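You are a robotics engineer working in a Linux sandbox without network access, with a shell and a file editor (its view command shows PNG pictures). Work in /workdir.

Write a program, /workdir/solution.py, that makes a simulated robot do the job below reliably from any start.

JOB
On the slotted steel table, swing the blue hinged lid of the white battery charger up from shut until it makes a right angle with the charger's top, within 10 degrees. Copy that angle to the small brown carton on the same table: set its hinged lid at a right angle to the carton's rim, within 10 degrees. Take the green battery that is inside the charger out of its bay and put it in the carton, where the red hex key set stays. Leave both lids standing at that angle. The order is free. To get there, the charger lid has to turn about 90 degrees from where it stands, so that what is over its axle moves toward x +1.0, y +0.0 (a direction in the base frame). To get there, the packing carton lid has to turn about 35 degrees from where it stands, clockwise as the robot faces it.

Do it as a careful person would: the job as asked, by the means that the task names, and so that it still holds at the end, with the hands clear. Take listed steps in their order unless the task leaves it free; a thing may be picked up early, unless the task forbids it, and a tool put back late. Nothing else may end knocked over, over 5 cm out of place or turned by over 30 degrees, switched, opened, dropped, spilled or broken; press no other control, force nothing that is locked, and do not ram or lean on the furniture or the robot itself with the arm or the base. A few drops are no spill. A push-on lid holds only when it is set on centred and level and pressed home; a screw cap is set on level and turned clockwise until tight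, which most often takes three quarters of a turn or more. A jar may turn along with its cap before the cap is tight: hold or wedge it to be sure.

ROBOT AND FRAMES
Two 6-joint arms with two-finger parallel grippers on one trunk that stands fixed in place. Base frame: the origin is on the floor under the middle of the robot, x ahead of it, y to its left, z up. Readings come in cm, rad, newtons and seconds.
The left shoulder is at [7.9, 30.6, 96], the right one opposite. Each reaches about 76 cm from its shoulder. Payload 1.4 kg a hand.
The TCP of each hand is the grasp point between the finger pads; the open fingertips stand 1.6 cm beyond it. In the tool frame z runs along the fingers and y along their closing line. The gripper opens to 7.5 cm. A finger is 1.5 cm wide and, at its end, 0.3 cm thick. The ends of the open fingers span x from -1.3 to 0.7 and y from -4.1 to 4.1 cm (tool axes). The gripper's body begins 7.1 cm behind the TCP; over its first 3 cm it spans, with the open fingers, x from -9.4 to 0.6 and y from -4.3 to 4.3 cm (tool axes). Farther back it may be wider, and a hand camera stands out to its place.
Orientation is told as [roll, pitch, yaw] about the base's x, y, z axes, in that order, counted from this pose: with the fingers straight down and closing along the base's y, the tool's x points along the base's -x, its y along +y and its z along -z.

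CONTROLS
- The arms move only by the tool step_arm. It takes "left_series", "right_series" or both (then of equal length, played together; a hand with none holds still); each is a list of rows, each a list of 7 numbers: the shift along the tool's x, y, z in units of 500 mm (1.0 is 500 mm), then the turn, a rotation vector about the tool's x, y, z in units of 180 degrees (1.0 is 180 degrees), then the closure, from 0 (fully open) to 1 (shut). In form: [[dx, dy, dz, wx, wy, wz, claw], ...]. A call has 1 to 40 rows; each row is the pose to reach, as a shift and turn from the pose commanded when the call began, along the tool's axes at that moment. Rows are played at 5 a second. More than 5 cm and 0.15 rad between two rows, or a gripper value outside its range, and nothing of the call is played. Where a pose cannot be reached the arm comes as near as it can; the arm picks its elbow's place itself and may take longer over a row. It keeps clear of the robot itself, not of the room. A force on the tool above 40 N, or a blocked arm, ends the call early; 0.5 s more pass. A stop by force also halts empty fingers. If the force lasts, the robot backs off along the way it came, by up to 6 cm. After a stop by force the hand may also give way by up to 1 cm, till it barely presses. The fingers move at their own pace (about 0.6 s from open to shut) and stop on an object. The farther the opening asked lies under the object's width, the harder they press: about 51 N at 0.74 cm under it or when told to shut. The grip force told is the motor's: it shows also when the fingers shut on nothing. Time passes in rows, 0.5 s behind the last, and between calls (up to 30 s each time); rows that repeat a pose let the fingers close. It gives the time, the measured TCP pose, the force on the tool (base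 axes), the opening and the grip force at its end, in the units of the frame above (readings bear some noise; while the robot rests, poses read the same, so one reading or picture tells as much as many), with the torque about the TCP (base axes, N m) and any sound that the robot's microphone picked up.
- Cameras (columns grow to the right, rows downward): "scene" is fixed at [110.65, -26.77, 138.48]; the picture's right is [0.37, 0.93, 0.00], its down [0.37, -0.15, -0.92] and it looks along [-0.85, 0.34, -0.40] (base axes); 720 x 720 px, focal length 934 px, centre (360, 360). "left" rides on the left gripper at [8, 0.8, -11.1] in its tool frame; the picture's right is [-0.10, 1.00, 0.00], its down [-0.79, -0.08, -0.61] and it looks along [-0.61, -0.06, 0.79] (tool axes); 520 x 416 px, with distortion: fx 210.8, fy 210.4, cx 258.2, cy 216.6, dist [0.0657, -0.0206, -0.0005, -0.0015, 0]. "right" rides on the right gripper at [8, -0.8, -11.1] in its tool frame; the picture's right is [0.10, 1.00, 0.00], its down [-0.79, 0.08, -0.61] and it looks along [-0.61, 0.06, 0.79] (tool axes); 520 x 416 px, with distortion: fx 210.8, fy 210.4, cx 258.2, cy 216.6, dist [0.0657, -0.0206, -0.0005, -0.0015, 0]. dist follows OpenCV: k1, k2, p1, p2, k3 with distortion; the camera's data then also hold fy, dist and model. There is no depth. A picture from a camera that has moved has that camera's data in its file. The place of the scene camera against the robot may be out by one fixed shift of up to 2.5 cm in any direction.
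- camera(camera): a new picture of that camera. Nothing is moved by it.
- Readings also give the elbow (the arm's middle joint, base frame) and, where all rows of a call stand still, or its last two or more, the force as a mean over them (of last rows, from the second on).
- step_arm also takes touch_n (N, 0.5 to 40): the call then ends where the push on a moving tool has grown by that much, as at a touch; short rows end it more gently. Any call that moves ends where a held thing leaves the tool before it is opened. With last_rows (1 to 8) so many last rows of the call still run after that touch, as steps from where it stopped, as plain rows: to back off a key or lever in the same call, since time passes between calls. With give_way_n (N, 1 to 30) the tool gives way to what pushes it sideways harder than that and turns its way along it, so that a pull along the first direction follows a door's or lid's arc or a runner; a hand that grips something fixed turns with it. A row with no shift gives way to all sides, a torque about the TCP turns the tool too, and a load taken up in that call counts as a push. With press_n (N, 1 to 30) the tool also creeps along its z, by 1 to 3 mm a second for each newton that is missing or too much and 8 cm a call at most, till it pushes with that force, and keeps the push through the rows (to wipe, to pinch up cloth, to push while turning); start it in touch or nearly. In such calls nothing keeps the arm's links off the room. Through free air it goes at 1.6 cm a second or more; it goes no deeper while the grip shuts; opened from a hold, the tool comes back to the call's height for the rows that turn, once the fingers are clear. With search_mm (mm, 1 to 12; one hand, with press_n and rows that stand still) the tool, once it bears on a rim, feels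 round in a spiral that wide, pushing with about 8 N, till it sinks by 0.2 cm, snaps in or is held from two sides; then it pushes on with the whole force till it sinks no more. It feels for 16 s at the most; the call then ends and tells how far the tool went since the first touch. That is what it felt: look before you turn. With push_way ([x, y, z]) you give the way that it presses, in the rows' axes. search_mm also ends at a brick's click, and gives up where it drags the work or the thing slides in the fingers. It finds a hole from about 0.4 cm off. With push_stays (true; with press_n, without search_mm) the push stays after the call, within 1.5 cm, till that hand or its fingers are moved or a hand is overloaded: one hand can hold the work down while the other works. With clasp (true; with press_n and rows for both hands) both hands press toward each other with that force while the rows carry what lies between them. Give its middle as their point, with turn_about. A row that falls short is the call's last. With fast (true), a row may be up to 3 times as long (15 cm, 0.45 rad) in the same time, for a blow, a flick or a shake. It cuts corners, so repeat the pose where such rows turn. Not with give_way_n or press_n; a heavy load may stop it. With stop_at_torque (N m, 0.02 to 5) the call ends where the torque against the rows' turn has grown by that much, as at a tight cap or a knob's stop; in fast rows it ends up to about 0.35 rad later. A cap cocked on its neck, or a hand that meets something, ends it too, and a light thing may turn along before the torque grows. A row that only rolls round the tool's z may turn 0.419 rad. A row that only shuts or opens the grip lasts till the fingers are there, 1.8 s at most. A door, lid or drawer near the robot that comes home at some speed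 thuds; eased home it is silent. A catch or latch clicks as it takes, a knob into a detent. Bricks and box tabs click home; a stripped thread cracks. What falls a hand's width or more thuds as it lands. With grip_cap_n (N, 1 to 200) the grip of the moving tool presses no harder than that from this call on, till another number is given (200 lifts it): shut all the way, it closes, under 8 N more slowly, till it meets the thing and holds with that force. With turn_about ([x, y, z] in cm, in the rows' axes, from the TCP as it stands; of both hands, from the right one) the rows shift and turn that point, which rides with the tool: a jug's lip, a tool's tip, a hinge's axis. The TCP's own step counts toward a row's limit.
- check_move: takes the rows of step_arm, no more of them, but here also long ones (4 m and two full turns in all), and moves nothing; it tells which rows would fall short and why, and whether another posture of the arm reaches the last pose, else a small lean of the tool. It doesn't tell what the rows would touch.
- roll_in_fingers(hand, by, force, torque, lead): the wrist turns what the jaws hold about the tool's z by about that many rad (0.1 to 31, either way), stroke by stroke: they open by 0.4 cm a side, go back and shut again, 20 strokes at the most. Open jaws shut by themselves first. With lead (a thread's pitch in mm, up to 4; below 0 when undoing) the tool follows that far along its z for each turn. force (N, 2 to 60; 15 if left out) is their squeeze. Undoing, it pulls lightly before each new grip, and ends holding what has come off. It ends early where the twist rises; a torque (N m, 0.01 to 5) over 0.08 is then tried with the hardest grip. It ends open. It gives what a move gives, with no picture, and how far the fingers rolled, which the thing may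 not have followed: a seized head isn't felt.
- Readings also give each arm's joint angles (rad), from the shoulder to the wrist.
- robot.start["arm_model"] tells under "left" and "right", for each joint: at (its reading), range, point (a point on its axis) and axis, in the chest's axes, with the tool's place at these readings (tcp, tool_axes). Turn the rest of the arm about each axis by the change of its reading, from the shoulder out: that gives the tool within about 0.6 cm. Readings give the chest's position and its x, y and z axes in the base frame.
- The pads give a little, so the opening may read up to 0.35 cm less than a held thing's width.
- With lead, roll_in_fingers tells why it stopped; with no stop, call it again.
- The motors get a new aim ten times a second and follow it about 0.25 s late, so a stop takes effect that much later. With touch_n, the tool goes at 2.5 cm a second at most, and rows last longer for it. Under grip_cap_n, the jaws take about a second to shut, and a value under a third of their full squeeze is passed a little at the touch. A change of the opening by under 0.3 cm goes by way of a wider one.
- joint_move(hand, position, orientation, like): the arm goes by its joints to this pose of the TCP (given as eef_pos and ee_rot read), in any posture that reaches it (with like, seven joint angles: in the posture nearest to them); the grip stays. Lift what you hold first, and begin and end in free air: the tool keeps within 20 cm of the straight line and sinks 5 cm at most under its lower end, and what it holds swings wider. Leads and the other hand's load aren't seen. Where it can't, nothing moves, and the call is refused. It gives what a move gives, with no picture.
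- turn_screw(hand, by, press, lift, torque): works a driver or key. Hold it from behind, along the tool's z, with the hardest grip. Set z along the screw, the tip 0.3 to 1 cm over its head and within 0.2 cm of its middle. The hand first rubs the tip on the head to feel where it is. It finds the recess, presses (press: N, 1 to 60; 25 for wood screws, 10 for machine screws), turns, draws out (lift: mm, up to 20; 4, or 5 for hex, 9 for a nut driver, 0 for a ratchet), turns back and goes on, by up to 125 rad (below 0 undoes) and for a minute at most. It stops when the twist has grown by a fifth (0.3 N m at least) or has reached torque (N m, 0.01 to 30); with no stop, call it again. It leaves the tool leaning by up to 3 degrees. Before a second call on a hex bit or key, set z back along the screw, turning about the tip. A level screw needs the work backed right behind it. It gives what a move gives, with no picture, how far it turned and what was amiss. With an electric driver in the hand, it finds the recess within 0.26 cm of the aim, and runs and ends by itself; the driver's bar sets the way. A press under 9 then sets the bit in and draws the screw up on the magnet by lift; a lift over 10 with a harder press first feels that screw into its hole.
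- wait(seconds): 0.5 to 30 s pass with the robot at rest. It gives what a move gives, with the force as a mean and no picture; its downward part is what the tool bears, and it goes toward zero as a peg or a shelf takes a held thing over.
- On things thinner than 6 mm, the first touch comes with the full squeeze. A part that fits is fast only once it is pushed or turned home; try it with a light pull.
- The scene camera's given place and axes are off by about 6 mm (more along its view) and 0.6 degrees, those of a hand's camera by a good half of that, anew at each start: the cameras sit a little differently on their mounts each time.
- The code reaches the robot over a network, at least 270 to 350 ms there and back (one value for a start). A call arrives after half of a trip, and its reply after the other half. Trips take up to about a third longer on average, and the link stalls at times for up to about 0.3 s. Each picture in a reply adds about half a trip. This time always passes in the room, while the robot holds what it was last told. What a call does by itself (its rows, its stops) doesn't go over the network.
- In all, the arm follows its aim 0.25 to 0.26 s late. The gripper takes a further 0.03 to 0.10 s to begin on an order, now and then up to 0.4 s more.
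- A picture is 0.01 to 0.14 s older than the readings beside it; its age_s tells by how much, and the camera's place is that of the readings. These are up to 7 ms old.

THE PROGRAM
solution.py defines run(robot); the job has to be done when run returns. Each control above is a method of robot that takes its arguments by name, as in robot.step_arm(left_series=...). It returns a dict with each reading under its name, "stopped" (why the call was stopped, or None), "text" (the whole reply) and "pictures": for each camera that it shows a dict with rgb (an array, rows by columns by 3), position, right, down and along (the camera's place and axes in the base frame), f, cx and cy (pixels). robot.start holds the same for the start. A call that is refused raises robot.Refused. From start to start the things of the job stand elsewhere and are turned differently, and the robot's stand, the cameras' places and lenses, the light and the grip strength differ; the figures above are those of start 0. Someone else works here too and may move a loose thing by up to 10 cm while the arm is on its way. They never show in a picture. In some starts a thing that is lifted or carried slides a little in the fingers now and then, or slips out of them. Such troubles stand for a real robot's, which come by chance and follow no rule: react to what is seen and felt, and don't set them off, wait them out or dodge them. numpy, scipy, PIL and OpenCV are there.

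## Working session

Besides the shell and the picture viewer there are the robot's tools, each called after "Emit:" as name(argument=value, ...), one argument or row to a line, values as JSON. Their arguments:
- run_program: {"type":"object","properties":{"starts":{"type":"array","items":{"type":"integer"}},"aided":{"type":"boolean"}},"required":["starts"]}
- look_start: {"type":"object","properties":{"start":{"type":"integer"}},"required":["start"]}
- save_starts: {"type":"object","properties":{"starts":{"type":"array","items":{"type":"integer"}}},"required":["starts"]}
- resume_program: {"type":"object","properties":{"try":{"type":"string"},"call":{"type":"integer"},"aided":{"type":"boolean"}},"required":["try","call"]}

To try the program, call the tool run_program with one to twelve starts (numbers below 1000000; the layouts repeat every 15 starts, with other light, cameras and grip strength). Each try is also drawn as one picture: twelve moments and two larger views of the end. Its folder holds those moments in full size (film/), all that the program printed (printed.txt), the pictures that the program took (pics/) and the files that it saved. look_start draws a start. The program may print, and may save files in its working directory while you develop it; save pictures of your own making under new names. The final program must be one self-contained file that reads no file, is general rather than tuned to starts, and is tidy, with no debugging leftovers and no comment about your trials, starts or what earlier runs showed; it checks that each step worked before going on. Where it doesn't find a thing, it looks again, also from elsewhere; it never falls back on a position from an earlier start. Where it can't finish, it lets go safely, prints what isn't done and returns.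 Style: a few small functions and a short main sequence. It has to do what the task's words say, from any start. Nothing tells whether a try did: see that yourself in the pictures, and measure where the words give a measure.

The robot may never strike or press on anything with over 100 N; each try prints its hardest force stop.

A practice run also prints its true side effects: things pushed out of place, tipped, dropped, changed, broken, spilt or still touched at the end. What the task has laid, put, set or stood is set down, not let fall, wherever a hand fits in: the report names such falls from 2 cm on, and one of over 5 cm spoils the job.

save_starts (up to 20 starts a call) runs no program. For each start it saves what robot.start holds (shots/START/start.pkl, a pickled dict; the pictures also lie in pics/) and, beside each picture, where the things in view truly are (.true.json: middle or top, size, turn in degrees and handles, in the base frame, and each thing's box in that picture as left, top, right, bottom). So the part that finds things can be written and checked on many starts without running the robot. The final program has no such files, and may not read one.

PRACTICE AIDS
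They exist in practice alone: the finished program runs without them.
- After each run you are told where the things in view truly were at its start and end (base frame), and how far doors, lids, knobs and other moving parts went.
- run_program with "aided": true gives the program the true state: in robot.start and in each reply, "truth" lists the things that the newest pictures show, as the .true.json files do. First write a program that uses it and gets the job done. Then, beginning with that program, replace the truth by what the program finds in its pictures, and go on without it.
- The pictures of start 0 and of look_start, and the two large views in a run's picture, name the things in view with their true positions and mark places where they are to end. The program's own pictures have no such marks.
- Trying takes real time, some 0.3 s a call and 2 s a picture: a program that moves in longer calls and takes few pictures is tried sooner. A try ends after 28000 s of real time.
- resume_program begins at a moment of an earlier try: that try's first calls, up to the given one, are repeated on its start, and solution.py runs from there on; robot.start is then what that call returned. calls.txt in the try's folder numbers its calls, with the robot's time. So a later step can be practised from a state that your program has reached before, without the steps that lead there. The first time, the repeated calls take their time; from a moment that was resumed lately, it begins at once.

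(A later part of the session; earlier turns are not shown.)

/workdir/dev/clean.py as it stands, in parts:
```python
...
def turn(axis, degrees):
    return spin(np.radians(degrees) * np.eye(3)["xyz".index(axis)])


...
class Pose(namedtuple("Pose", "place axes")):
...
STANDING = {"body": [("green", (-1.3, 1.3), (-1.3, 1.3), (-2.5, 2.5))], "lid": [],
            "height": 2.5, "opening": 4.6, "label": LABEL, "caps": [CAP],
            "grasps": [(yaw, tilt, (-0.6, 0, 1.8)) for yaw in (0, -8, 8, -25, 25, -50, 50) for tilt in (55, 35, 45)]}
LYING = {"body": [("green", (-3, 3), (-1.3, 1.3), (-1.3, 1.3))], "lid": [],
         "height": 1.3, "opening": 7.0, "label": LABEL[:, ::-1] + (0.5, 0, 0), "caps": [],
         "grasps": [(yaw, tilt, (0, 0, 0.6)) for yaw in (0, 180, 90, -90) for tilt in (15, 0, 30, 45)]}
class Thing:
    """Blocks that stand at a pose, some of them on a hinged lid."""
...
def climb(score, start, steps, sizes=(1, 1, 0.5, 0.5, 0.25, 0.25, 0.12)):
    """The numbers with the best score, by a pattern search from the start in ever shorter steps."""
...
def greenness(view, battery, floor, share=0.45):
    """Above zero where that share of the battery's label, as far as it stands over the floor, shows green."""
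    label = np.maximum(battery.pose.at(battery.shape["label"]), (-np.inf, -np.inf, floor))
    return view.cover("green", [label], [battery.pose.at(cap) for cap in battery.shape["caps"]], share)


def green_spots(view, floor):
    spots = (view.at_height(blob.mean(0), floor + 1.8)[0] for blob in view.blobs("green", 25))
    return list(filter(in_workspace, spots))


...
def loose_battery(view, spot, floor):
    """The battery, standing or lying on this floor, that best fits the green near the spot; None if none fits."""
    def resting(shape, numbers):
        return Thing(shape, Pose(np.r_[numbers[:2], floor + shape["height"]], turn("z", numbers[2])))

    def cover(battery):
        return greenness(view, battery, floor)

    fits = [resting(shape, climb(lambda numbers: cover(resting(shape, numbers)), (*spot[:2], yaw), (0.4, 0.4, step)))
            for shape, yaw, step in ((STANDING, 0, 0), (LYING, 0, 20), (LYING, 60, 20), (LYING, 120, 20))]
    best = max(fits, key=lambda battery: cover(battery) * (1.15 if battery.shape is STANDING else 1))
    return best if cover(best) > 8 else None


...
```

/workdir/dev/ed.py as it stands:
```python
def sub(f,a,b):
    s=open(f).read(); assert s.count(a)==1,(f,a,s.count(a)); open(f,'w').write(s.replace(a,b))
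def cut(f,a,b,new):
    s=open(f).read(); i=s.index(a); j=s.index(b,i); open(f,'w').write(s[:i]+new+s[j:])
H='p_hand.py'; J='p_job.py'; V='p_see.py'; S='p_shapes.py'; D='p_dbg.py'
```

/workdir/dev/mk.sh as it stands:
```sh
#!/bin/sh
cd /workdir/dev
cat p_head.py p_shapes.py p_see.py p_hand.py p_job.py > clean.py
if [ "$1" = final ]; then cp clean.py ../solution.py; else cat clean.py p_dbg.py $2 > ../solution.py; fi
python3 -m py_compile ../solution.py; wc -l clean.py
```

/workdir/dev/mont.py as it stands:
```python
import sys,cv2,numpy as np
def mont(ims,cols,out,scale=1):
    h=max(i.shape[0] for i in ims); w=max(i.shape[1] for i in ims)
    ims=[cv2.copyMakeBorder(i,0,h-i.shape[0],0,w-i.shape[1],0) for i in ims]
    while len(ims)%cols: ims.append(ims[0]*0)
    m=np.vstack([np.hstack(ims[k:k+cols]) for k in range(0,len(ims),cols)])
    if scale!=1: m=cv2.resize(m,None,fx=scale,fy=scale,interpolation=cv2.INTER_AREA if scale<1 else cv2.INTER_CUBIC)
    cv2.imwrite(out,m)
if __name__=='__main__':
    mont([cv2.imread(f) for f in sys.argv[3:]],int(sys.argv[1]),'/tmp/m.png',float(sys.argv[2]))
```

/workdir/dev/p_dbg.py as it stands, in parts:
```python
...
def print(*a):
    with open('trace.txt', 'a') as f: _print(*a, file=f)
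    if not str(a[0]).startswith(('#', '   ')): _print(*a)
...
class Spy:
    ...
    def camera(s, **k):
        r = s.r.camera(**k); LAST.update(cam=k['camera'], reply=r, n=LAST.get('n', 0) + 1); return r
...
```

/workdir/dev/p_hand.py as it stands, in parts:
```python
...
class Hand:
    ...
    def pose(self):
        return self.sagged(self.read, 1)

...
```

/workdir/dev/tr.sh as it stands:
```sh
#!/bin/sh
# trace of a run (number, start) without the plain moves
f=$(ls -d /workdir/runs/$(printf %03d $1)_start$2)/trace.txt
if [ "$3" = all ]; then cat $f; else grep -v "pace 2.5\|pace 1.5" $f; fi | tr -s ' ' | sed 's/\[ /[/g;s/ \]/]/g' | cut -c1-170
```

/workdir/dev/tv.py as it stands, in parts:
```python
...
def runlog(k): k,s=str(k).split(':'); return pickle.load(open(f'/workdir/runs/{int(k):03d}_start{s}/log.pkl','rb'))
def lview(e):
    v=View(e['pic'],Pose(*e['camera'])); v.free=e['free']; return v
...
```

```bash
cd /workdir/dev; ./tr.sh 16 300
```

```text
#1 scene charger [60.56 -16.93 91.68] yaw 0.5 angle 0.4 merit 60 | true [60. -17. 91.7] yaw 0.0 angle 0.1
#1 scene carton [45.6 19.4 91.23] yaw 119.7 angle 124.6 merit 155 | true [45.1 19.3 91.1] yaw 120.0 angle 125.0 keys [1.6 5.6]
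#3 grip right (7.5,) -> 7.52 0.1
#5 grip left (7.5,) -> 7.51 0.0
#6 scene charger [60.74 -16.97 91.68] yaw 0.4 angle 1.3 merit 61 | true [60. -17. 91.7] yaw 0.0 angle 0.1
#6 scene carton [45.67 19.46 91.23] yaw 119.7 angle 124.7 merit 160 | true [45.1 19.3 91.1] yaw 120.0 angle 125.0 keys [1.6 5.6]
 chose right (0, 0, 46, 10)
#7 grip right (6.0,) -> 5.98 0.1
#9 t=30.1 look right at [49.21 -17.46 102.41] lean [0.28 1.94 -0.82] sag [-0.65 -0.38 -0.43]
#9 right charger [59.5 -17.03 91.72] yaw 0.3 angle -0.9 merit 67 | true [60. -17. 91.7] yaw 0.0 angle 0.1
 chose right (0, 0, 46, 10)
#11 t=34.7 look right at [46.58 -17.04 94.25] lean [0.57 1.86 -0.87] sag [-0.5 -0.41 -0.69]
#11 right charger [59.4 -16.94 91.45] yaw 0.3 angle 1.6 merit 53 | true [60. -17. 91.7] yaw 0.0 angle 0.1
#12 t=38.6 move right pace 1.0 to [50.8 -16.99 91.98] err [0.04 -0.16 0.09] F [-4.3, -1.4, 0.2] open 5.98
#13 t=40.2 move right pace 1.0 to [50.8 -16.99 91.98] err [-0.06 0.28 -0.03] F [-2.9, -1.3, 0.2] open 5.98
#14 t=41.8 move right pace 1.0 to [50.8 -16.99 91.98] err [0.01 -0.09 -0.03] F [-3.1, -0.6, 0.8] open 5.98
#15 grip right (0.0, 2) -> 3.6 4.7
#16 t=51.6 move right pace 0.6 to [58.57 -16.93 99.89] err [-0.23 -0.26 -0.11] F [-6.6, -1.7, -1.4] open 3.61
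#17 right charger [59.28 -17.17 91.75] yaw 0.3 angle 86.6 merit 50 | true [60. -17. 91.7] yaw 0.0 angle 86.3
#18 t=56.8 move right pace 0.6 to [59.05 -16.93 99.88] err [-0.26 -0.22 -0.04] F [-6.1, -1.8, -2.3] open 3.6
#19 right charger [59.19 -17.11 91.75] yaw 0.2 angle 90.4 merit 52 | true [60. -17. 91.8] yaw 0.0 angle 89.8
#20 grip right (6.0,) -> 6.01 0.1
 chose right (0, 0, 46, 10)
#23 t=66.3 look right at [48.46 -17.39 102.81] lean [0.24 2.03 -0.88] sag [-0.65 -0.44 -0.55]
#23 right charger [59.41 -17.07 91.75] yaw 0.1 angle 88.1 merit 51 | true [60. -17. 91.7] yaw 0.0 angle 89.4
#24 t=66.3 look right at [48.44 -17.38 102.83] lean [0.27 2.07 -0.84] sag [-0.67 -0.43 -0.53]
#24 right battery [55.41 -14.06 88.76] standing charger [59.41 -17.06 91.75] 88.2 | true [([56.0, -14.0, 88.7], -90.0, 0), ([74.5, 14.9, 87.9], -65.0, 0)]
 chose right (0, 55, (-0.6, 0, 1.8))
#25 grip right (4.6,) -> 4.61 0.1
#27 t=75.0 look right at [50.74 -13.93 93.38] lean [0.35 1.95 -0.93] sag [-0.55 -0.48 -0.63]
#27 right battery [55.53 -14.11 88.73] standing charger [59.53 -17.13 91.72] 88.1 | true [([56.0, -14.0, 88.7], -90.0, 0), ([74.5, 14.9, 87.9], -65.0, 0)]
#28 t=79.0 move right pace 1.0 to [54.94 -14.11 90.54] err [0.02 0.04 0.14] F [-5.2, -0.7, 0.5] open 4.61
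#29 t=80.6 move right pace 1.0 to [54.94 -14.11 90.54] err [0.01 -0.08 -0.06] F [-0.1, 0.1, 1.8] open 4.61
#30 grip right (0, 30) -> 2.49 29.0
#31 t=86.0 move right pace 0.7 to [54.96 -14.28 93.75] err [-0.28 -0.12 -0.57] F [0.1, 0.4, -3.4] open 2.49
#33 scene charger [60.33 -16.8 91.73] yaw -0.3 angle 89.2 merit 70 | true [60. -17. 91.7] yaw 0.0 angle 89.4
#33 scene carton [45.75 19.49 91.22] yaw 119.7 angle 125.0 merit 145 | true [45.1 19.3 91.1] yaw 120.0 angle 125.0 keys [1.6 5.6]
stow_battery: there is no room or reach for the hand
#34 grip right (0, 30) -> 2.5 28.5
#35 scene charger [60.33 -16.79 91.72] yaw -0.4 angle 89.2 merit 70 | true [60. -17. 91.7] yaw 0.0 angle 89.4
#35 scene carton [45.76 19.49 91.23] yaw 119.7 angle 125.0 merit 143 | true [45.1 19.3 91.1] yaw 120.0 angle 125.0 keys [1.6 5.6]
#36 scene charger [60.34 -16.8 91.73] yaw -0.4 angle 89.2 merit 70 | true [60. -17. 91.7] yaw 0.0 angle 89.4
#36 scene carton [45.76 19.49 91.23] yaw 119.7 angle 125.1 merit 140 | true [45.1 19.3 91.1] yaw 120.0 angle 125.0 keys [1.6 5.6]
 chose right (7, 0, ((-9.0), (14.0), (-6.7)))
#38 t=119.8 look right at [51.12 -3.63 96.8] lean [-0.3 2.57 -1.36] sag [-0.51 -0.81 -0.67]
#38 right charger [59.51 -17.29 91.69] yaw -0.1 angle 86.3 merit 39 | true [60. -17. 91.7] yaw 0.0 angle 89.4
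#39 t=125.4 move right pace 1.0 to [50.33 -3.62 90.09] err [-0.4 -0.18 -0.33] F [-0.6, -0.5, 2.2] open 2.5
#40 t=127.4 move right pace 0.3 to [50.33 -3.62 89.14] err [0. 0.18 0.19] F [-0.4, 0.0, 2.2] open 2.5
#41 grip right (4.3,) -> 4.3 0.1
#42 t=132.7 move right pace 1.2 to [50.33 -3.62 96.79] err [0.19 0.06 0.46] F [0.2, 0.8, -2.3] open 4.3
#44 grip right (7.5,) -> 7.5 0.1
#45 t=140.4 look right at [32.2 -36.21 103.07] lean [-0.91 2.05 -0.92] sag [-0.72 0. -0.37]
#45 right battery [51.07 -2.33 86.4] lying 55 charger [59.67 -16.91 91.72] 91.1 | true [([50.9, -3.1, 87.5], -56.0, 0)]
 chose right (0, 45, (0, 0, 0.6))
#46 grip right (7.0,) -> 6.99 0.0
#48 t=150.0 look right at [48.96 -5.36 90.66] lean [-0.74 2.59 -1.09] sag [-0.52 -0.71 -0.63]
#48 right battery [50.42 -3.27 87.6] standing charger [59.69 -17.1 91.68] 89.6 | true [([50.9, -3.1, 87.5], -56.0, 0), ([74.5, 14.9, 87.9], -65.0, 0)]
 chose right (0, 35, (-0.6, 0, 1.8))
#49 grip right (4.6,) -> 4.62 0.1
#51 t=160.3 look right at [47.03 -2.89 93.55] lean [-0.13 1.93 -0.85] sag [-0.51 -0.68 -0.34]
#51 right battery [50.37 -3.18 87.6] standing charger [59.43 -17.19 91.75] 88.9 | true [([50.9, -3.1, 87.5], -56.0, 0), ([74.5, 14.9, 87.9], -65.0, 0)]
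#52 t=164.5 move right pace 1.0 to [49.77 -3.18 89.4] err [0.08 0.15 0.07] F [-4.2, -2.7, -0.9] open 4.62
#53 t=166.1 move right pace 1.0 to [49.77 -3.18 89.4] err [0.03 0.01 -0.03] F [-3.2, -1.1, -0.2] open 4.62
#54 grip right (0, 30) -> 2.49 29.3
#55 t=171.6 move right pace 0.7 to [49.8 -3.17 92.77] err [-0.28 -0.11 -0.57] F [0.1, 0.1, -2.4] open 2.49
#57 scene charger [60.32 -16.78 91.74] yaw -0.3 angle 89.2 merit 64 | true [60. -17. 91.7] yaw 0.0 angle 89.4
#57 scene carton [45.75 19.58 91.21] yaw 119.6 angle 125.5 merit 100 | true [45.1 19.3 91.1] yaw 120.0 angle 125.0 keys [1.6 5.6]
stow_battery: there is no room or reach for the hand
#58 grip right (0, 30) -> 2.49 28.7
#59 scene charger [60.31 -16.78 91.74] yaw -0.5 angle 88.9 merit 69 | true [60. -17. 91.7] yaw 0.0 angle 89.4
#59 scene carton [45.75 19.52 91.23] yaw 119.6 angle 125.7 merit 102 | true [45.1 19.3 91.1] yaw 120.0 angle 125.0 keys [1.6 5.6]
#60 scene charger [60.34 -16.78 91.73] yaw -0.5 angle 88.9 merit 69 | true [60. -17. 91.7] yaw 0.0 angle 89.4
#60 scene carton [45.79 19.53 91.23] yaw 119.6 angle 125.7 merit 104 | true [45.1 19.3 91.1] yaw 120.0 angle 125.0 keys [1.6 5.6]
 chose right (0, 0, ((-9.0), (14.0), (-6.7)))
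#62 t=206.1 look right at [50.82 -3.22 96.96] lean [-0.57 2.46 -0.86] sag [-0.62 -0.8 -0.32]
#62 right charger [59.56 -17.62 91.74] yaw -0.3 angle 93.6 merit 60 | true [60. -17. 91.7] yaw 0.0 angle 89.4
#63 t=211.6 move right pace 1.0 to [50.15 -3.89 90.11] err [-0.25 0.08 -0.05] F [4.6, 2.7, -0.8] open 2.5
#64 t=213.8 move right pace 0.3 to [50.15 -3.89 89.16] err [0.11 -0.1 0.3] F [-1.1, -0.4, 2.5] open 2.5
#65 grip right (4.3,) -> 4.34 0.1
#66 t=219.0 move right pace 1.2 to [50.15 -3.89 96.81] err [0.22 -0.36 0.21] F [0.2, 0.3, -1.6] open 4.34
#68 grip right (7.5,) -> 7.49 0.1
#69 t=226.7 look right at [31.98 -36.06 103.11] lean [-0.85 2.55 -0.88] sag [-0.84 0.14 -0.53]
#69 right battery [50.73 -2.8 87.6] standing charger [59.46 -16.88 91.71] 89.4 | true [([51.2, -3.1, 87.5], -29.0, 0)]
 chose left (0, 35, (-0.6, 0, 1.8))
#70 grip left (4.6,) -> 4.63 0.0
#72 t=240.2 look left at [47.5 -2.27 93.66] lean [1.87 1.47 -0.82] sag [0.14 0.75 -0.22]
#72 left battery [51.42 -2.32 87.6] standing charger [60.26 -16.33 91.76] 88.9 | true [([51.2, -3.1, 87.5], -29.0, 0), ([74.5, 14.9, 87.9], -65.0, 0)]
#73 t=244.3 move left pace 1.0 to [50.82 -2.32 89.4] err [-0.1 0.26 -0.2] F [-5.0, 3.8, -0.1] open 4.63
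#74 t=245.9 move left pace 1.0 to [50.82 -2.32 89.4] err [-0.31 -0.06 -0.22] F [-1.0, 1.1, -0.2] open 4.63
#75 t=247.5 move left pace 1.0 to [50.82 -2.32 89.4] err [0.06 0.08 -0.06] F [-4.8, 4.0, -0.9] open 4.63
#76 grip left (0, 30) -> 2.5 29.8
#77 t=253.0 move left pace 0.7 to [50.88 -2.2 92.74] err [-0.08 0.08 -0.36] F [-4.3, 5.1, -1.6] open 2.5
#79 scene charger [60.36 -16.76 91.72] yaw -0.4 angle 89.0 merit 68 | true [60. -17. 91.7] yaw 0.0 angle 89.4
#79 scene carton [45.8 19.59 91.22] yaw 119.5 angle 125.3 merit 103 | true [45.1 19.3 91.1] yaw 120.0 angle 125.0 keys [1.6 5.6]
 chose left (0, 45, ((-7.0), (-7.0), (-5.8)))
#81 t=265.5 look left at [55. 16.54 97.72] lean [1.32 1.21 -1.07] sag [-0.12 0.5 0.07]
#81 left carton [45.03 19.86 91.11] yaw 119.6 angle 124.3 merit 63 | true [45.1 19.3 91.1] yaw 120.0 angle 125.0 keys [1.6 5.6]
#82 t=271.7 move left pace 1.0 to [54.04 17.08 90.34] err [-0.08 -0.02 -0.12] F [4.9, -3.3, -0.1] open 2.5
#83 t=273.7 move left pace 0.3 to [54.04 17.08 89.39] err [0.07 0.04 0.45] F [4.0, -2.3, 3.5] open 2.5
#84 grip left (4.3,) -> 4.32 0.0
#85 t=279.2 move left pace 1.2 to [54.04 17.08 97.04] err [0.08 0.27 0.03] F [-10.2, 4.4, -4.6] open 4.32
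#86 t=279.2 look left at [54.15 17.32 97.2] lean [1.32 1.15 -1.18] sag [-0.08 0.46 0.21]
#86 left battery [54.65 17.28 88.11] standing charger [60.36 -16.76 91.72] 89.0 | true [([54.5, 16.8, 87.8], 2.0, 0), ([74.5, 14.9, 87.9], -65.0, 0)]
#87 scene charger [60.37 -16.76 91.73] yaw -0.4 angle 89.1 merit 68 | true [60. -17. 91.7] yaw 0.0 angle 89.4
#87 scene carton [45.85 19.5 91.23] yaw 119.7 angle 124.8 merit 105 | true [45.1 19.3 91.1] yaw 120.0 angle 125.0 keys [1.6 5.6]
#89 grip left (7.5,) -> 7.49 0.1
#90 scene charger [60.36 -16.77 91.73] yaw -0.5 angle 89.0 merit 68 | true [60. -17. 91.7] yaw 0.0 angle 89.4
#90 scene carton [45.83 19.47 91.23] yaw 119.7 angle 125.2 merit 141 | true [45.1 19.3 91.1] yaw 120.0 angle 125.0 keys [1.6 5.6]
 chose left (9.3, -90, 68, 5)
#92 t=317.6 look left at [32.53 12.17 101.05] lean [1.45 1.38 -0.9] sag [0.32 0.45 0.15]
#92 left carton [45.42 19.61 91.15] yaw 119.6 angle 124.2 merit 122 | true [45.1 19.3 91.1] yaw 120.0 angle 125.0 keys [1.3 5.3]
 chose left (9.3, -90, 68, 5)
#94 t=322.6 look left at [29.94 16.57 99.15] lean [1.45 1.38 -0.9] sag [0.35 0.04 0.36]
#94 left carton [45.49 19.06 91.33] yaw 119.5 angle 125.3 merit 129 | true [45.1 19.3 91.1] yaw 120.0 angle 125.0 keys [1.3 5.3]
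#95 t=326.7 move left pace 1.0 to [34.26 17.85 97.39] err [-0.03 -0.11 -0.04] F [-1.0, -1.1, 1.1] open 7.49
#96 grip left (3.0, 2) -> 2.99 0.1
#97 t=337.6 move left pace 0.6 to [36.39 14.09 98.86] err [-0.06 -0.12 0.] F [-1.1, 4.4, -1.1] open 2.99
#98 left carton [45.43 19.31 91.15] yaw 119.8 angle 97.0 merit 139 | true [45.1 19.3 91.1] yaw 120.0 angle 96.7 keys [1.3 5.3]
#99 t=342.5 move left pace 0.6 to [36.84 13.29 98.82] err [-0.03 -0.07 0.01] F [0.0, 3.8, -1.3] open 2.99
#100 left carton [45.34 19.53 91.16] yaw 120.5 angle 90.1 merit 129 | true [45.1 19.3 91.1] yaw 120.0 angle 90.7 keys [1.3 5.3]
#101 grip left (7.5,) -> 7.5 0.1
 chose left (9.3, -90, 68, 5)
#104 t=352.2 look left at [32.09 11.61 100.91] lean [1.47 1.33 -1.37] sag [0.41 0.34 0.17]
#104 left carton [45.56 19.59 91.13] yaw 119.7 angle 90.7 merit 122 | true [45.1 19.3 91.1] yaw 120.0 angle 90.7 keys [1.15 5.15]
#106 grip left (7.5,) -> 7.5 0.0
#107 scene charger [60.33 -16.78 91.73] yaw -0.5 angle 88.9 merit 69 | true [60. -17. 91.7] yaw 0.0 angle 89.4
#108 scene carton [45.82 19.52 91.22] yaw 119.7 angle 89.5 merit 148 | true [45.1 19.3 91.1] yaw 120.0 angle 90.7 keys [1.6 5.6]
#109 scene charger [60.37 -16.77 91.72] yaw -0.4 angle 89.0 merit 69 | true [60. -17. 91.7] yaw 0.0 angle 89.4
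#109 scene carton [45.82 19.52 91.21] yaw 119.7 angle 89.5 merit 145 | true [45.1 19.3 91.1] yaw 120.0 angle 90.7 keys [1.6 5.6]
Done: standing the charger's lid upright
Done: standing the carton's lid upright
Done: putting the battery in the carton
Done: clearing the hands
```

View /workdir/runs/016_start300/film.png

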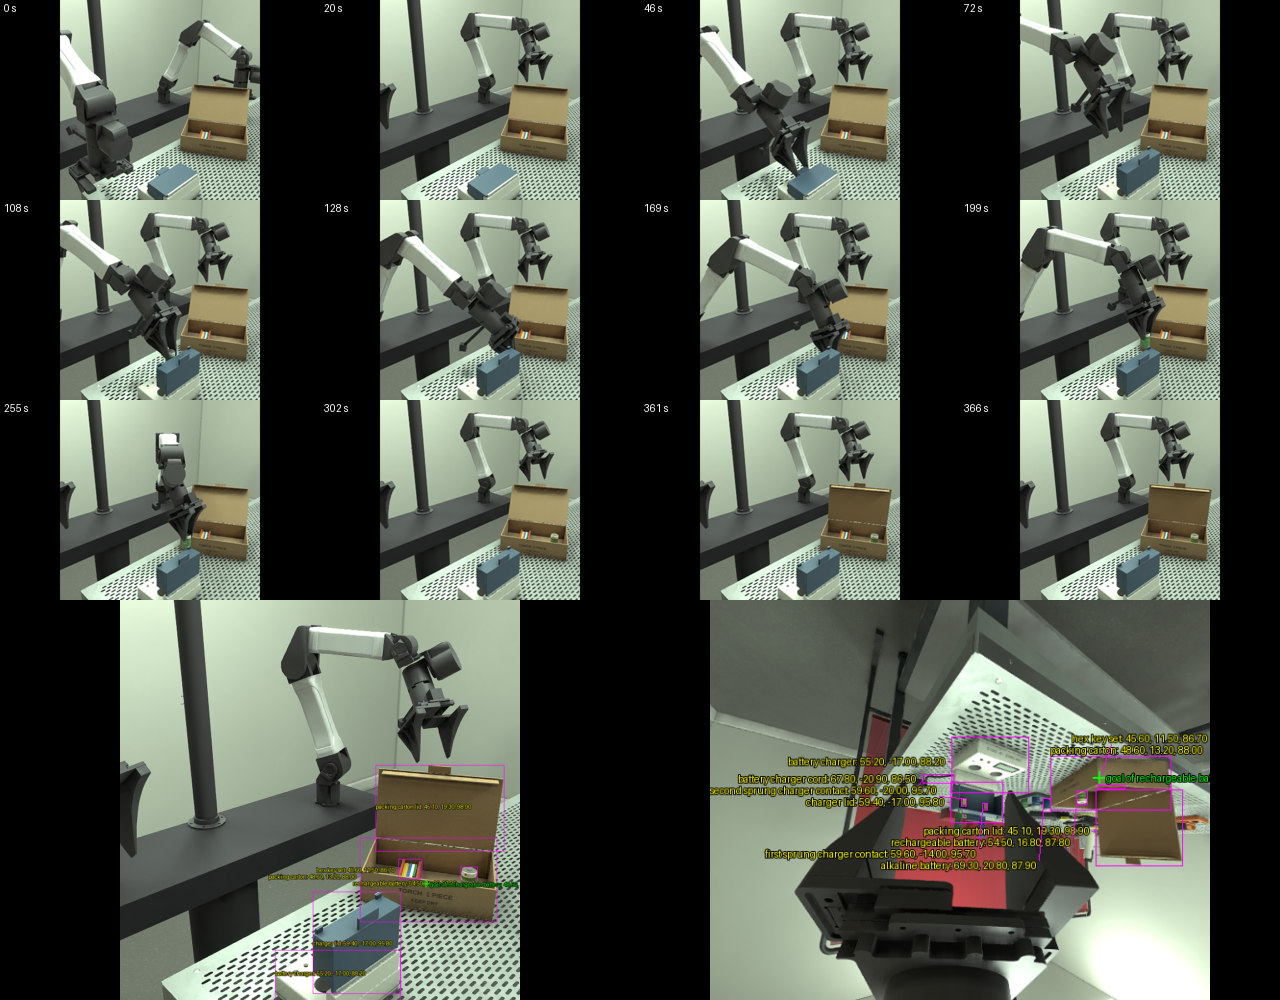

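```bash
cd /workdir/dev; cat tv.py show.py t10.py sim.py; python3 show.py 16:300 45 48 69 72
```

```text
import pickle,json,glob,sys,time
exec(open('/workdir/dev/clean.py').read())
from mont import mont
np.set_printoptions(precision=2,suppress=True,linewidth=170)
src=open('/workdir/dev/p_dbg.py').read(); exec(src[src.index('def true_thing'):src.index('class Spy')])
def draw(v,things,s=2,pad=15,crop=False):
    im=np.clip(v.rgb,0,255).astype(np.uint8)[:,:,::-1]
    im=cv2.resize(im,None,fx=s,fy=s,interpolation=cv2.INTER_CUBIC); allp=[]
    for th in things:
        pts,n,c,_=outline(v,th)
        if not len(pts): continue
        px=v.project(pts); o=borders(v,px,n,c,3); allp.append(px)
        for p,nn,oo in zip(px,n,o):
            cv2.circle(im,tuple(np.round((p+.5)*s-.5).astype(int)),2,(0,0,255) if not abs(oo)<1.2 else (0,255,0),-1)
    if crop and allp:
        a=np.vstack(allp); lo=np.maximum(a.min(0)-pad,0)*s; hi=(a.max(0)+pad)*s
        im=im[int(lo[1]):int(hi[1]),int(lo[0]):int(hi[0])]
    return im
def fitto(im,w,h):
    k=min(w/im.shape[1],h/im.shape[0]); return cv2.resize(im,None,fx=k,fy=k,interpolation=cv2.INTER_AREA)
def shot(s):
    return pickle.load(open(f'/workdir/shots/{s}/start.pkl','rb')),json.load(open(f'/workdir/shots/{s}/pics/000_scene.true.json'))['things']
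def runlog(k): k,s=str(k).split(':'); return pickle.load(open(f'/workdir/runs/{int(k):03d}_start{s}/log.pkl','rb'))
def lview(e):
    v=View(e['pic'],Pose(*e['camera'])); v.free=e['free']; return v
def lfits(e): return [Thing(SHAPES[n],Pose(*p),a) for n,p,a in e['fits']]
from tv import *
L=runlog(sys.argv[1]); want=[int(a) for a in sys.argv[2:]]; ims=[]
for e in L:
    if (e['n'] in want) if want else e['cam']!='scene':
        v=lview(e); im=draw(v,lfits(e))
        if 'battery' in e: cv2.polylines(im,[cv2.convexHull(np.round(v.project(e['battery'])*2+.5).astype(np.int32))],True,(255,0,255),2)
        im=fitto(im,*((780,624) if want and len(want)<=4 else (470,376))); cv2.putText(im,f"#{e['n']}",(4,18),0,.6,(0,255,255),2); ims.append(im)
mont(ims,2 if want and len(want)<=4 else 4,'/tmp/m.png')
"""refit all logged hand views with the present code"""
from tv import *
for k in sys.argv[1:]:
    L=runlog(k); last={}; out=[]
    for e in L:
        v=lview(e)
        if e['cam']!='scene':
            for n in SHAPES:
                T=e['truth'] and true_thing(e['truth'],n)
                if n in last and T and (any(f[0]==n for f in e['fits']) and 'battery' not in e or not e['fits']):
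                    th=find(v,SHAPES[n],Thing(SHAPES[n],last[n].pose,T.angle+4))
                    out.append(f"{e['n']}{n[:2]}:"+(f"{th.angle-T.angle:.1f}/{snap(v,th)[1]:.0f}" if th else 'NONE'))
        for (n,p,a) in e['fits']:
            if a<140: last[n]=Thing(SHAPES[n],Pose(*p),a)
    print(k,*out)
"""offline planner check: perfect arms, true things"""
from tv import *
import traceback
camera_mount=lambda *a: Pose(np.array([8,0,-11.1]),np.eye(3))
class Fake:
    Refused=KeyError
    def __init__(s,st):
        s.start=st; s.r=dict(st); s.arm={k:Arm(st,k) for k in('left','right')}; s.worst={}
    def step_arm(s,**k):
        side='left' if 'left_series' in k else 'right'; rows=np.array(k[side+'_series']); h=s.cell.hands[side=='left']; a=s.arm[side]
        r=s.r; r[side+'_opening']=max(7.5*(1-rows[-1,6]),2.5 if k.get('grip_cap_n',0)==30 or h.load and k.get("grip_cap_n")!=200 else 3.5 if rows[-1,6]==1 else 0); r['text']=''
        return r
def fmove(self,poses,pace,free=True):
    q=self.joints; f=self.robot; cloud=np.vstack([filled(p) for p in hand_parts(self.opening)+self.carried()]); w=9
    for p in between([self.pose,*poses],pace):
        q=self.solve(p,q)
        if q is None: raise Trouble('cannot reach')
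        if pace==2.5: w=min(w,f.cell.room(self,p.at(cloud))); f.minx=min(f.minx,p.at(cloud)[:,0].min())
    if pace==2.5: f.out.append(f'{self.side[0]}{w:.1f}')
    qq=np.zeros(7); qq[Arm.JOINTS]=q; f.r[self.side+'_joint angles']=qq; self.note(f.r); self.aim=self.read
Hand.move=fmove
class V:
    def cover(s,*a): return 0
Hand.look=Hand.glance=lambda s:V(); green_spots=lambda *a:[]; Cell.overview=lambda s:V()
def sight(s,name,view):
    if name=='battery':
        ch=s.things['charger']; s.things[name]=Thing(STANDING,Pose(ch.pose.at(BAYS[0]) if s.let_go is None else s.let_go.pose.place,ch.pose.axes)); return s.things[name]
    s.things.setdefault(name,s.robot.true[name])
    if name=='carton': s.things['keys']=Thing({'body':[('red',(-14,0),(1.5,5.5),(-6,-2.9))],'lid':[]},s.things[name].pose)
    return s.things[name]
Cell.sight=sight
_i=Cell.__init__
def init(s,r): r.cell=s; _i(s,r)
Cell.__init__=init
_c=Cell.choose
def choose(s,hands,opening,ways,**k):
    h,o=_c(s,hands,opening,ways,**k); m=min(s.room(h,p.at(np.vstack([filled(x) for x in hand_parts(opening)])),k.get('target')) for p in ways[o])
    cs=[round(s.cheapest(x,[(0,w,0) for w in ways.values()],hand_parts(opening),**k)[0]) if s.cheapest(x,[(0,w,0) for w in ways.values()],hand_parts(opening),**k)[0]<1e9 else 'X' for x in hands] if len(hands)>1 else ''
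    if len(ways)>1: s.robot.out.append(f"<{h.side[0]} {(o.along,o.yaw,o.tilt,o.off) if isinstance(o,Hold) else o} {m:.1f} {cs}>")
    return h,o
Cell.choose=choose
if __name__=='__main__':
  D=float(sys.argv[1])
  for s in (map(int,sys.argv[3:]) if sys.argv[3:] else range(15)):
    st,T=shot(s); f=Fake(st); f.out=[]; f.minx=99; f.true={n:true_thing(T,n) for n in SHAPES}
    a=np.random.default_rng([int(sys.argv[2]),s]).uniform(0,6.28) if int(sys.argv[2]) else 0; d=D*np.array([np.cos(a),np.sin(a)]); f.true['carton']=f.true['carton'].shifted(np.r_[d,0,0,0,0,0]); t0=time.time()
    run.__globals__['print']=lambda *a: f.out.append(' '.join(a)) if a[0]!='Done:' else 0
    try: run(f)
    except Trouble as e: f.out.append('TROUBLE '+str(e))
    del run.__globals__['print']; print(s,d if D else '',*f.out,f'minx {f.minx:.0f}',f'{time.time()-t0:.0f}s')
```

View /tmp/m.png

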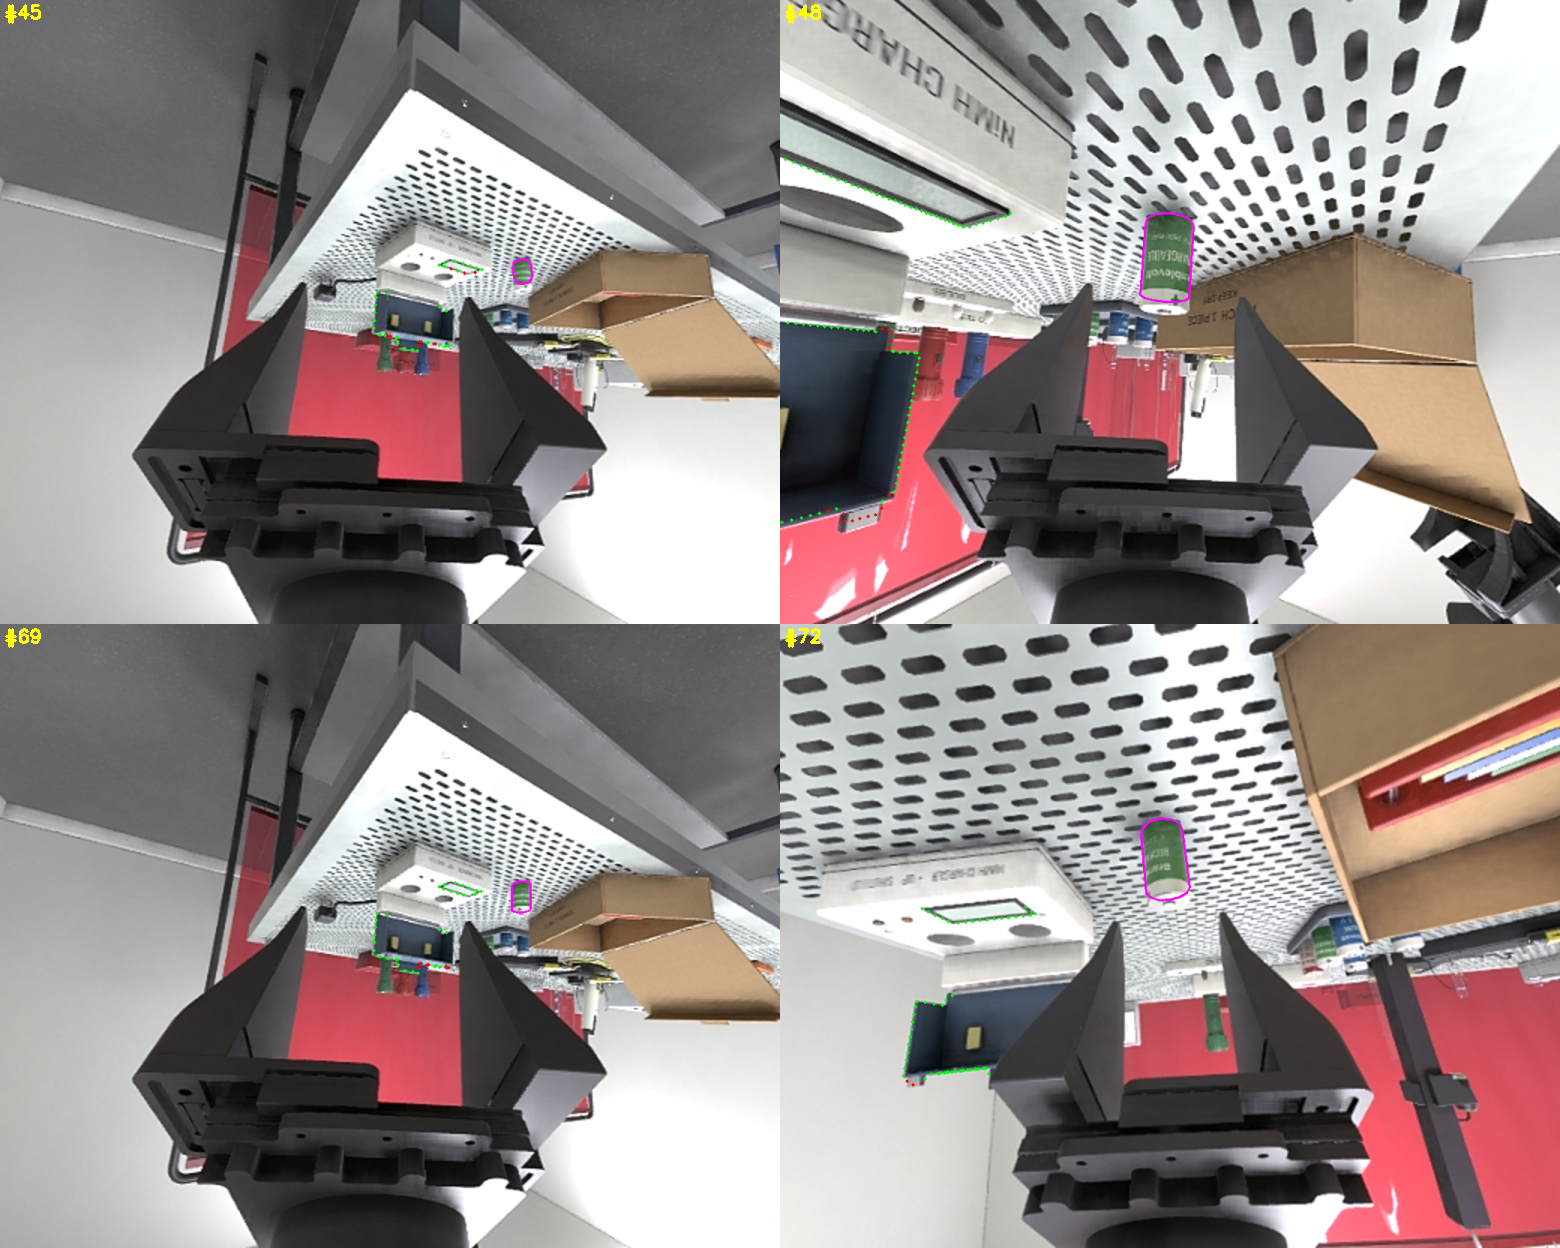

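```bash
cd /workdir/dev; cat > t11.py <<'E'
"""standing against lying on logged views"""
from tv import *
for k in sys.argv[1:]:
    for e in runlog(k):
        T=[x for x in e['truth'] or [] if x['name']=='rechargeable battery' and x['centre'][0]<68 and x['centre'][2]<88.2]
        if not T: continue
        v=lview(e); c=np.array(T[0]['centre']); floor=85.1
        spots=[s for s in green_spots(v,floor) if norm(s[:2]-c[:2])<6]
        if not spots: continue
        spot=spots[0]
        def resting(shape, numbers): return Thing(shape, Pose(np.r_[numbers[:2], floor + shape["height"]], turn("z", numbers[2])))
        cover=lambda b: greenness(v,b,floor)
        fits = [resting(shape, climb(lambda numbers: cover(resting(shape, numbers)), (*spot[:2], yaw), (0.4, 0.4, step)))
            for shape, yaw, step in ((STANDING, 0, 0), (LYING, 0, 20), (LYING, 60, 20), (LYING, 120, 20))]
        cs=[cover(f) for f in fits]
        print(k,e['n'],e['cam'],'tilt',T[0].get('tilt'),'carton' if c[2]>87.7 else 'table',f"d/f {norm(v.camera.place-c)/v.lens[0,0]:.3f}",np.round(cs),f'{max(cs[1:])/max(cs[0],1):.2f}',(fits[0].pose.place-c)[:2])
E
python3 t11.py 16:300 14:120 14:122
```

```text
16:300 45 right tilt 0 table d/f 0.254 [86. 99. 96. 35.] 1.15 [-0.68 -0.33]
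16:300 48 right tilt 0 table d/f 0.084 [798. 652. 668. 285.] 0.84 [-0.48 -0.17]
16:300 51 right tilt 0 table d/f 0.096 [542. 509. 509. 509.] 0.94 [-0.53 -0.08]
16:300 69 right tilt 0 table d/f 0.255 [89. 89. 87. 30.] 1.00 [-0.47  0.3 ]
16:300 72 left tilt 0 table d/f 0.094 [525. 476. 476. 476.] 0.91 [0.22 0.78]
16:300 86 left tilt 0 carton d/f 0.090 [569. 334. 334. 152.] 0.59 [0.28 0.75]
16:300 87 scene tilt 0 carton d/f 0.105 [ -78. -137.  -83.  -99.] -82.85 [-0.4   2.51]
16:300 90 scene tilt 0 carton d/f 0.105 [ -82. -139. -104. -100.] -100.40 [-0.32  2.31]
16:300 92 left tilt 0 carton d/f 0.184 [149. 148. 148.  51.] 0.99 [1.16 0.58]
16:300 94 left tilt 0 carton d/f 0.178 [145. 170. 170. 172.] 1.19 [6.29 0.71]
16:300 98 left tilt 0 carton d/f 0.153 [318. 270. 260. 128.] 0.85 [2.06 0.45]
16:300 100 left tilt 0 carton d/f 0.152 [306. 262. 255. 136.] 0.86 [2.13 0.58]
16:300 104 left tilt 0 carton d/f 0.186 [142. 141. 129.  56.] 0.99 [1.37 0.52]
16:300 107 scene tilt 0 carton d/f 0.105 [ -79. -145.  -82.  -97.] -81.80 [-0.37  2.23]
16:300 108 scene tilt 0 carton d/f 0.105 [ -81. -136.  -82. -100.] -82.35 [-0.31  2.26]
16:300 109 scene tilt 0 carton d/f 0.105 [ -76. -133.  -81.  -98.] -81.05 [-0.41  2.51]
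14:120 43 right tilt 0 table d/f 0.260 [26. 39. 31. 38.] 1.47 [-1.13 -0.86]
14:120 46 right tilt 0 table d/f 0.088 [731. 623. 623. 291.] 0.85 [-0.3  -0.36]
14:120 48 right tilt 0 table d/f 0.083 [912. 344. 857. 857.] 0.94 [-0.33 -0.58]
14:120 51 right tilt 0 table d/f 0.261 [77. 81. 81. 66.] 1.06 [-0.76 -0.49]
14:120 54 right tilt 0 table d/f 0.083 [785. 665. 665. 621.] 0.85 [-0.44 -0.14]
14:120 56 right tilt 0 table d/f 0.086 [808. 737. 737. 737.] 0.91 [-0.42 -0.2 ]
14:120 60 scene tilt 0 table d/f 0.106 [386. 258. 258. 258.] 0.67 [-0.65 -0.73]
14:120 63 left tilt 0 table d/f 0.096 [592. 502. 246. 491.] 0.85 [0.2  0.83]
14:120 79 left tilt 0 carton d/f 0.092 [578. 354. 354. 166.] 0.61 [0.25 0.85]
14:120 82 scene tilt 0 carton d/f 0.105 [-250. -344. -357. -344.] -343.95 [-4.32 -0.38]
14:120 85 left tilt 0 carton d/f 0.193 [143. 140. 138.  58.] 0.98 [1.13 0.81]
14:120 87 left tilt 0 carton d/f 0.182 [183. 193. 194. 195.] 1.07 [3.98 0.33]
14:120 92 left tilt 0 carton d/f 0.156 [301. 251. 245. 138.] 0.83 [2.12 0.63]
14:120 93 scene tilt 0 carton d/f 0.105 [-250. -343. -355. -343.] -343.05 [-4.31 -0.37]
14:120 95 left tilt 0 carton d/f 0.156 [287. 245. 238. 123.] 0.85 [1.91 0.58]
14:120 96 scene tilt 0 carton d/f 0.105 [-249. -343. -354. -343.] -343.05 [-4.31 -0.38]
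14:120 100 left tilt 0 carton d/f 0.195 [126. 130. 130.  49.] 1.03 [1.27 0.78]
14:120 103 scene tilt 0 carton d/f 0.105 [-251. -343. -356. -343.] -342.60 [-4.32 -0.38]
14:120 104 scene tilt 0 carton d/f 0.105 [-252. -366. -356. -366.] -355.50 [-4.52 -0.36]
14:120 116 scene tilt 0 carton d/f 0.105 [-252. -367. -363. -367.] -363.25 [-4.51 -0.37]
14:120 119 scene tilt 0 carton d/f 0.105 [-251. -363. -358. -363.] -357.75 [-4.31 -0.37]
14:120 126 scene tilt 0 carton d/f 0.105 [-252. -366. -356. -366.] -355.50 [-4.51 -0.36]
14:122 48 right tilt 0 table d/f 0.261 [81. 71. 76. 62.] 0.93 [-1.86  0.28]
14:122 51 left tilt 0 table d/f 0.105 [448. 414. 166. 414.] 0.92 [-0.45  0.79]
14:122 53 left tilt 0 table d/f 0.097 [559. 516. 218. 516.] 0.92 [-0.33  0.97]
14:122 67 left tilt 0 carton d/f 0.095 [610. 376. 183. 376.] 0.62 [-0.63  0.9 ]
14:122 70 scene tilt 0 carton d/f 0.095 [-352. -419. -435. -425.] -419.35 [-2.24  1.22]
14:122 73 left tilt 0 carton d/f 0.210 [134. 135. 135. 135.] 1.01 [0.56 0.39]
14:122 75 left tilt 0 carton d/f 0.181 [320. 273. 149. 273.] 0.85 [0.84 0.34]
14:122 79 left tilt 0 carton d/f 0.153 [452. 368. 204. 368.] 0.81 [0.98 0.02]
14:122 80 scene tilt 0 carton d/f 0.095 [-337. -415. -439. -399.] -399.30 [-4.    2.03]
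14:122 82 left tilt 0 carton d/f 0.151 [447. 372. 193. 372.] 0.83 [0.93 0.24]
14:122 83 scene tilt 0 carton d/f 0.095 [-344. -407. -434. -398.] -398.40 [-2.99  1.48]
14:122 87 left tilt 0 carton d/f 0.211 [121. 127.  55. 127.] 1.04 [0.58 0.42]
14:122 90 scene tilt 0 carton d/f 0.095 [-335. -399. -436. -399.] -399.45 [-3.97  2.  ]
14:122 91 scene tilt 0 carton d/f 0.095 [-337. -416. -441. -416.] -415.55 [-3.77  2.09]
```

```bash
cd /workdir/dev; python3 - <<E
from ed import *
sub(V,'''key=lambda battery: cover(battery) * (1.15 if battery.shape is STANDING else 1))''','''key=lambda battery: 1.15 * cover(battery) + 20 if battery.shape is STANDING else cover(battery))''')
E
./mk.sh dev
```

```text
946 clean.py
```

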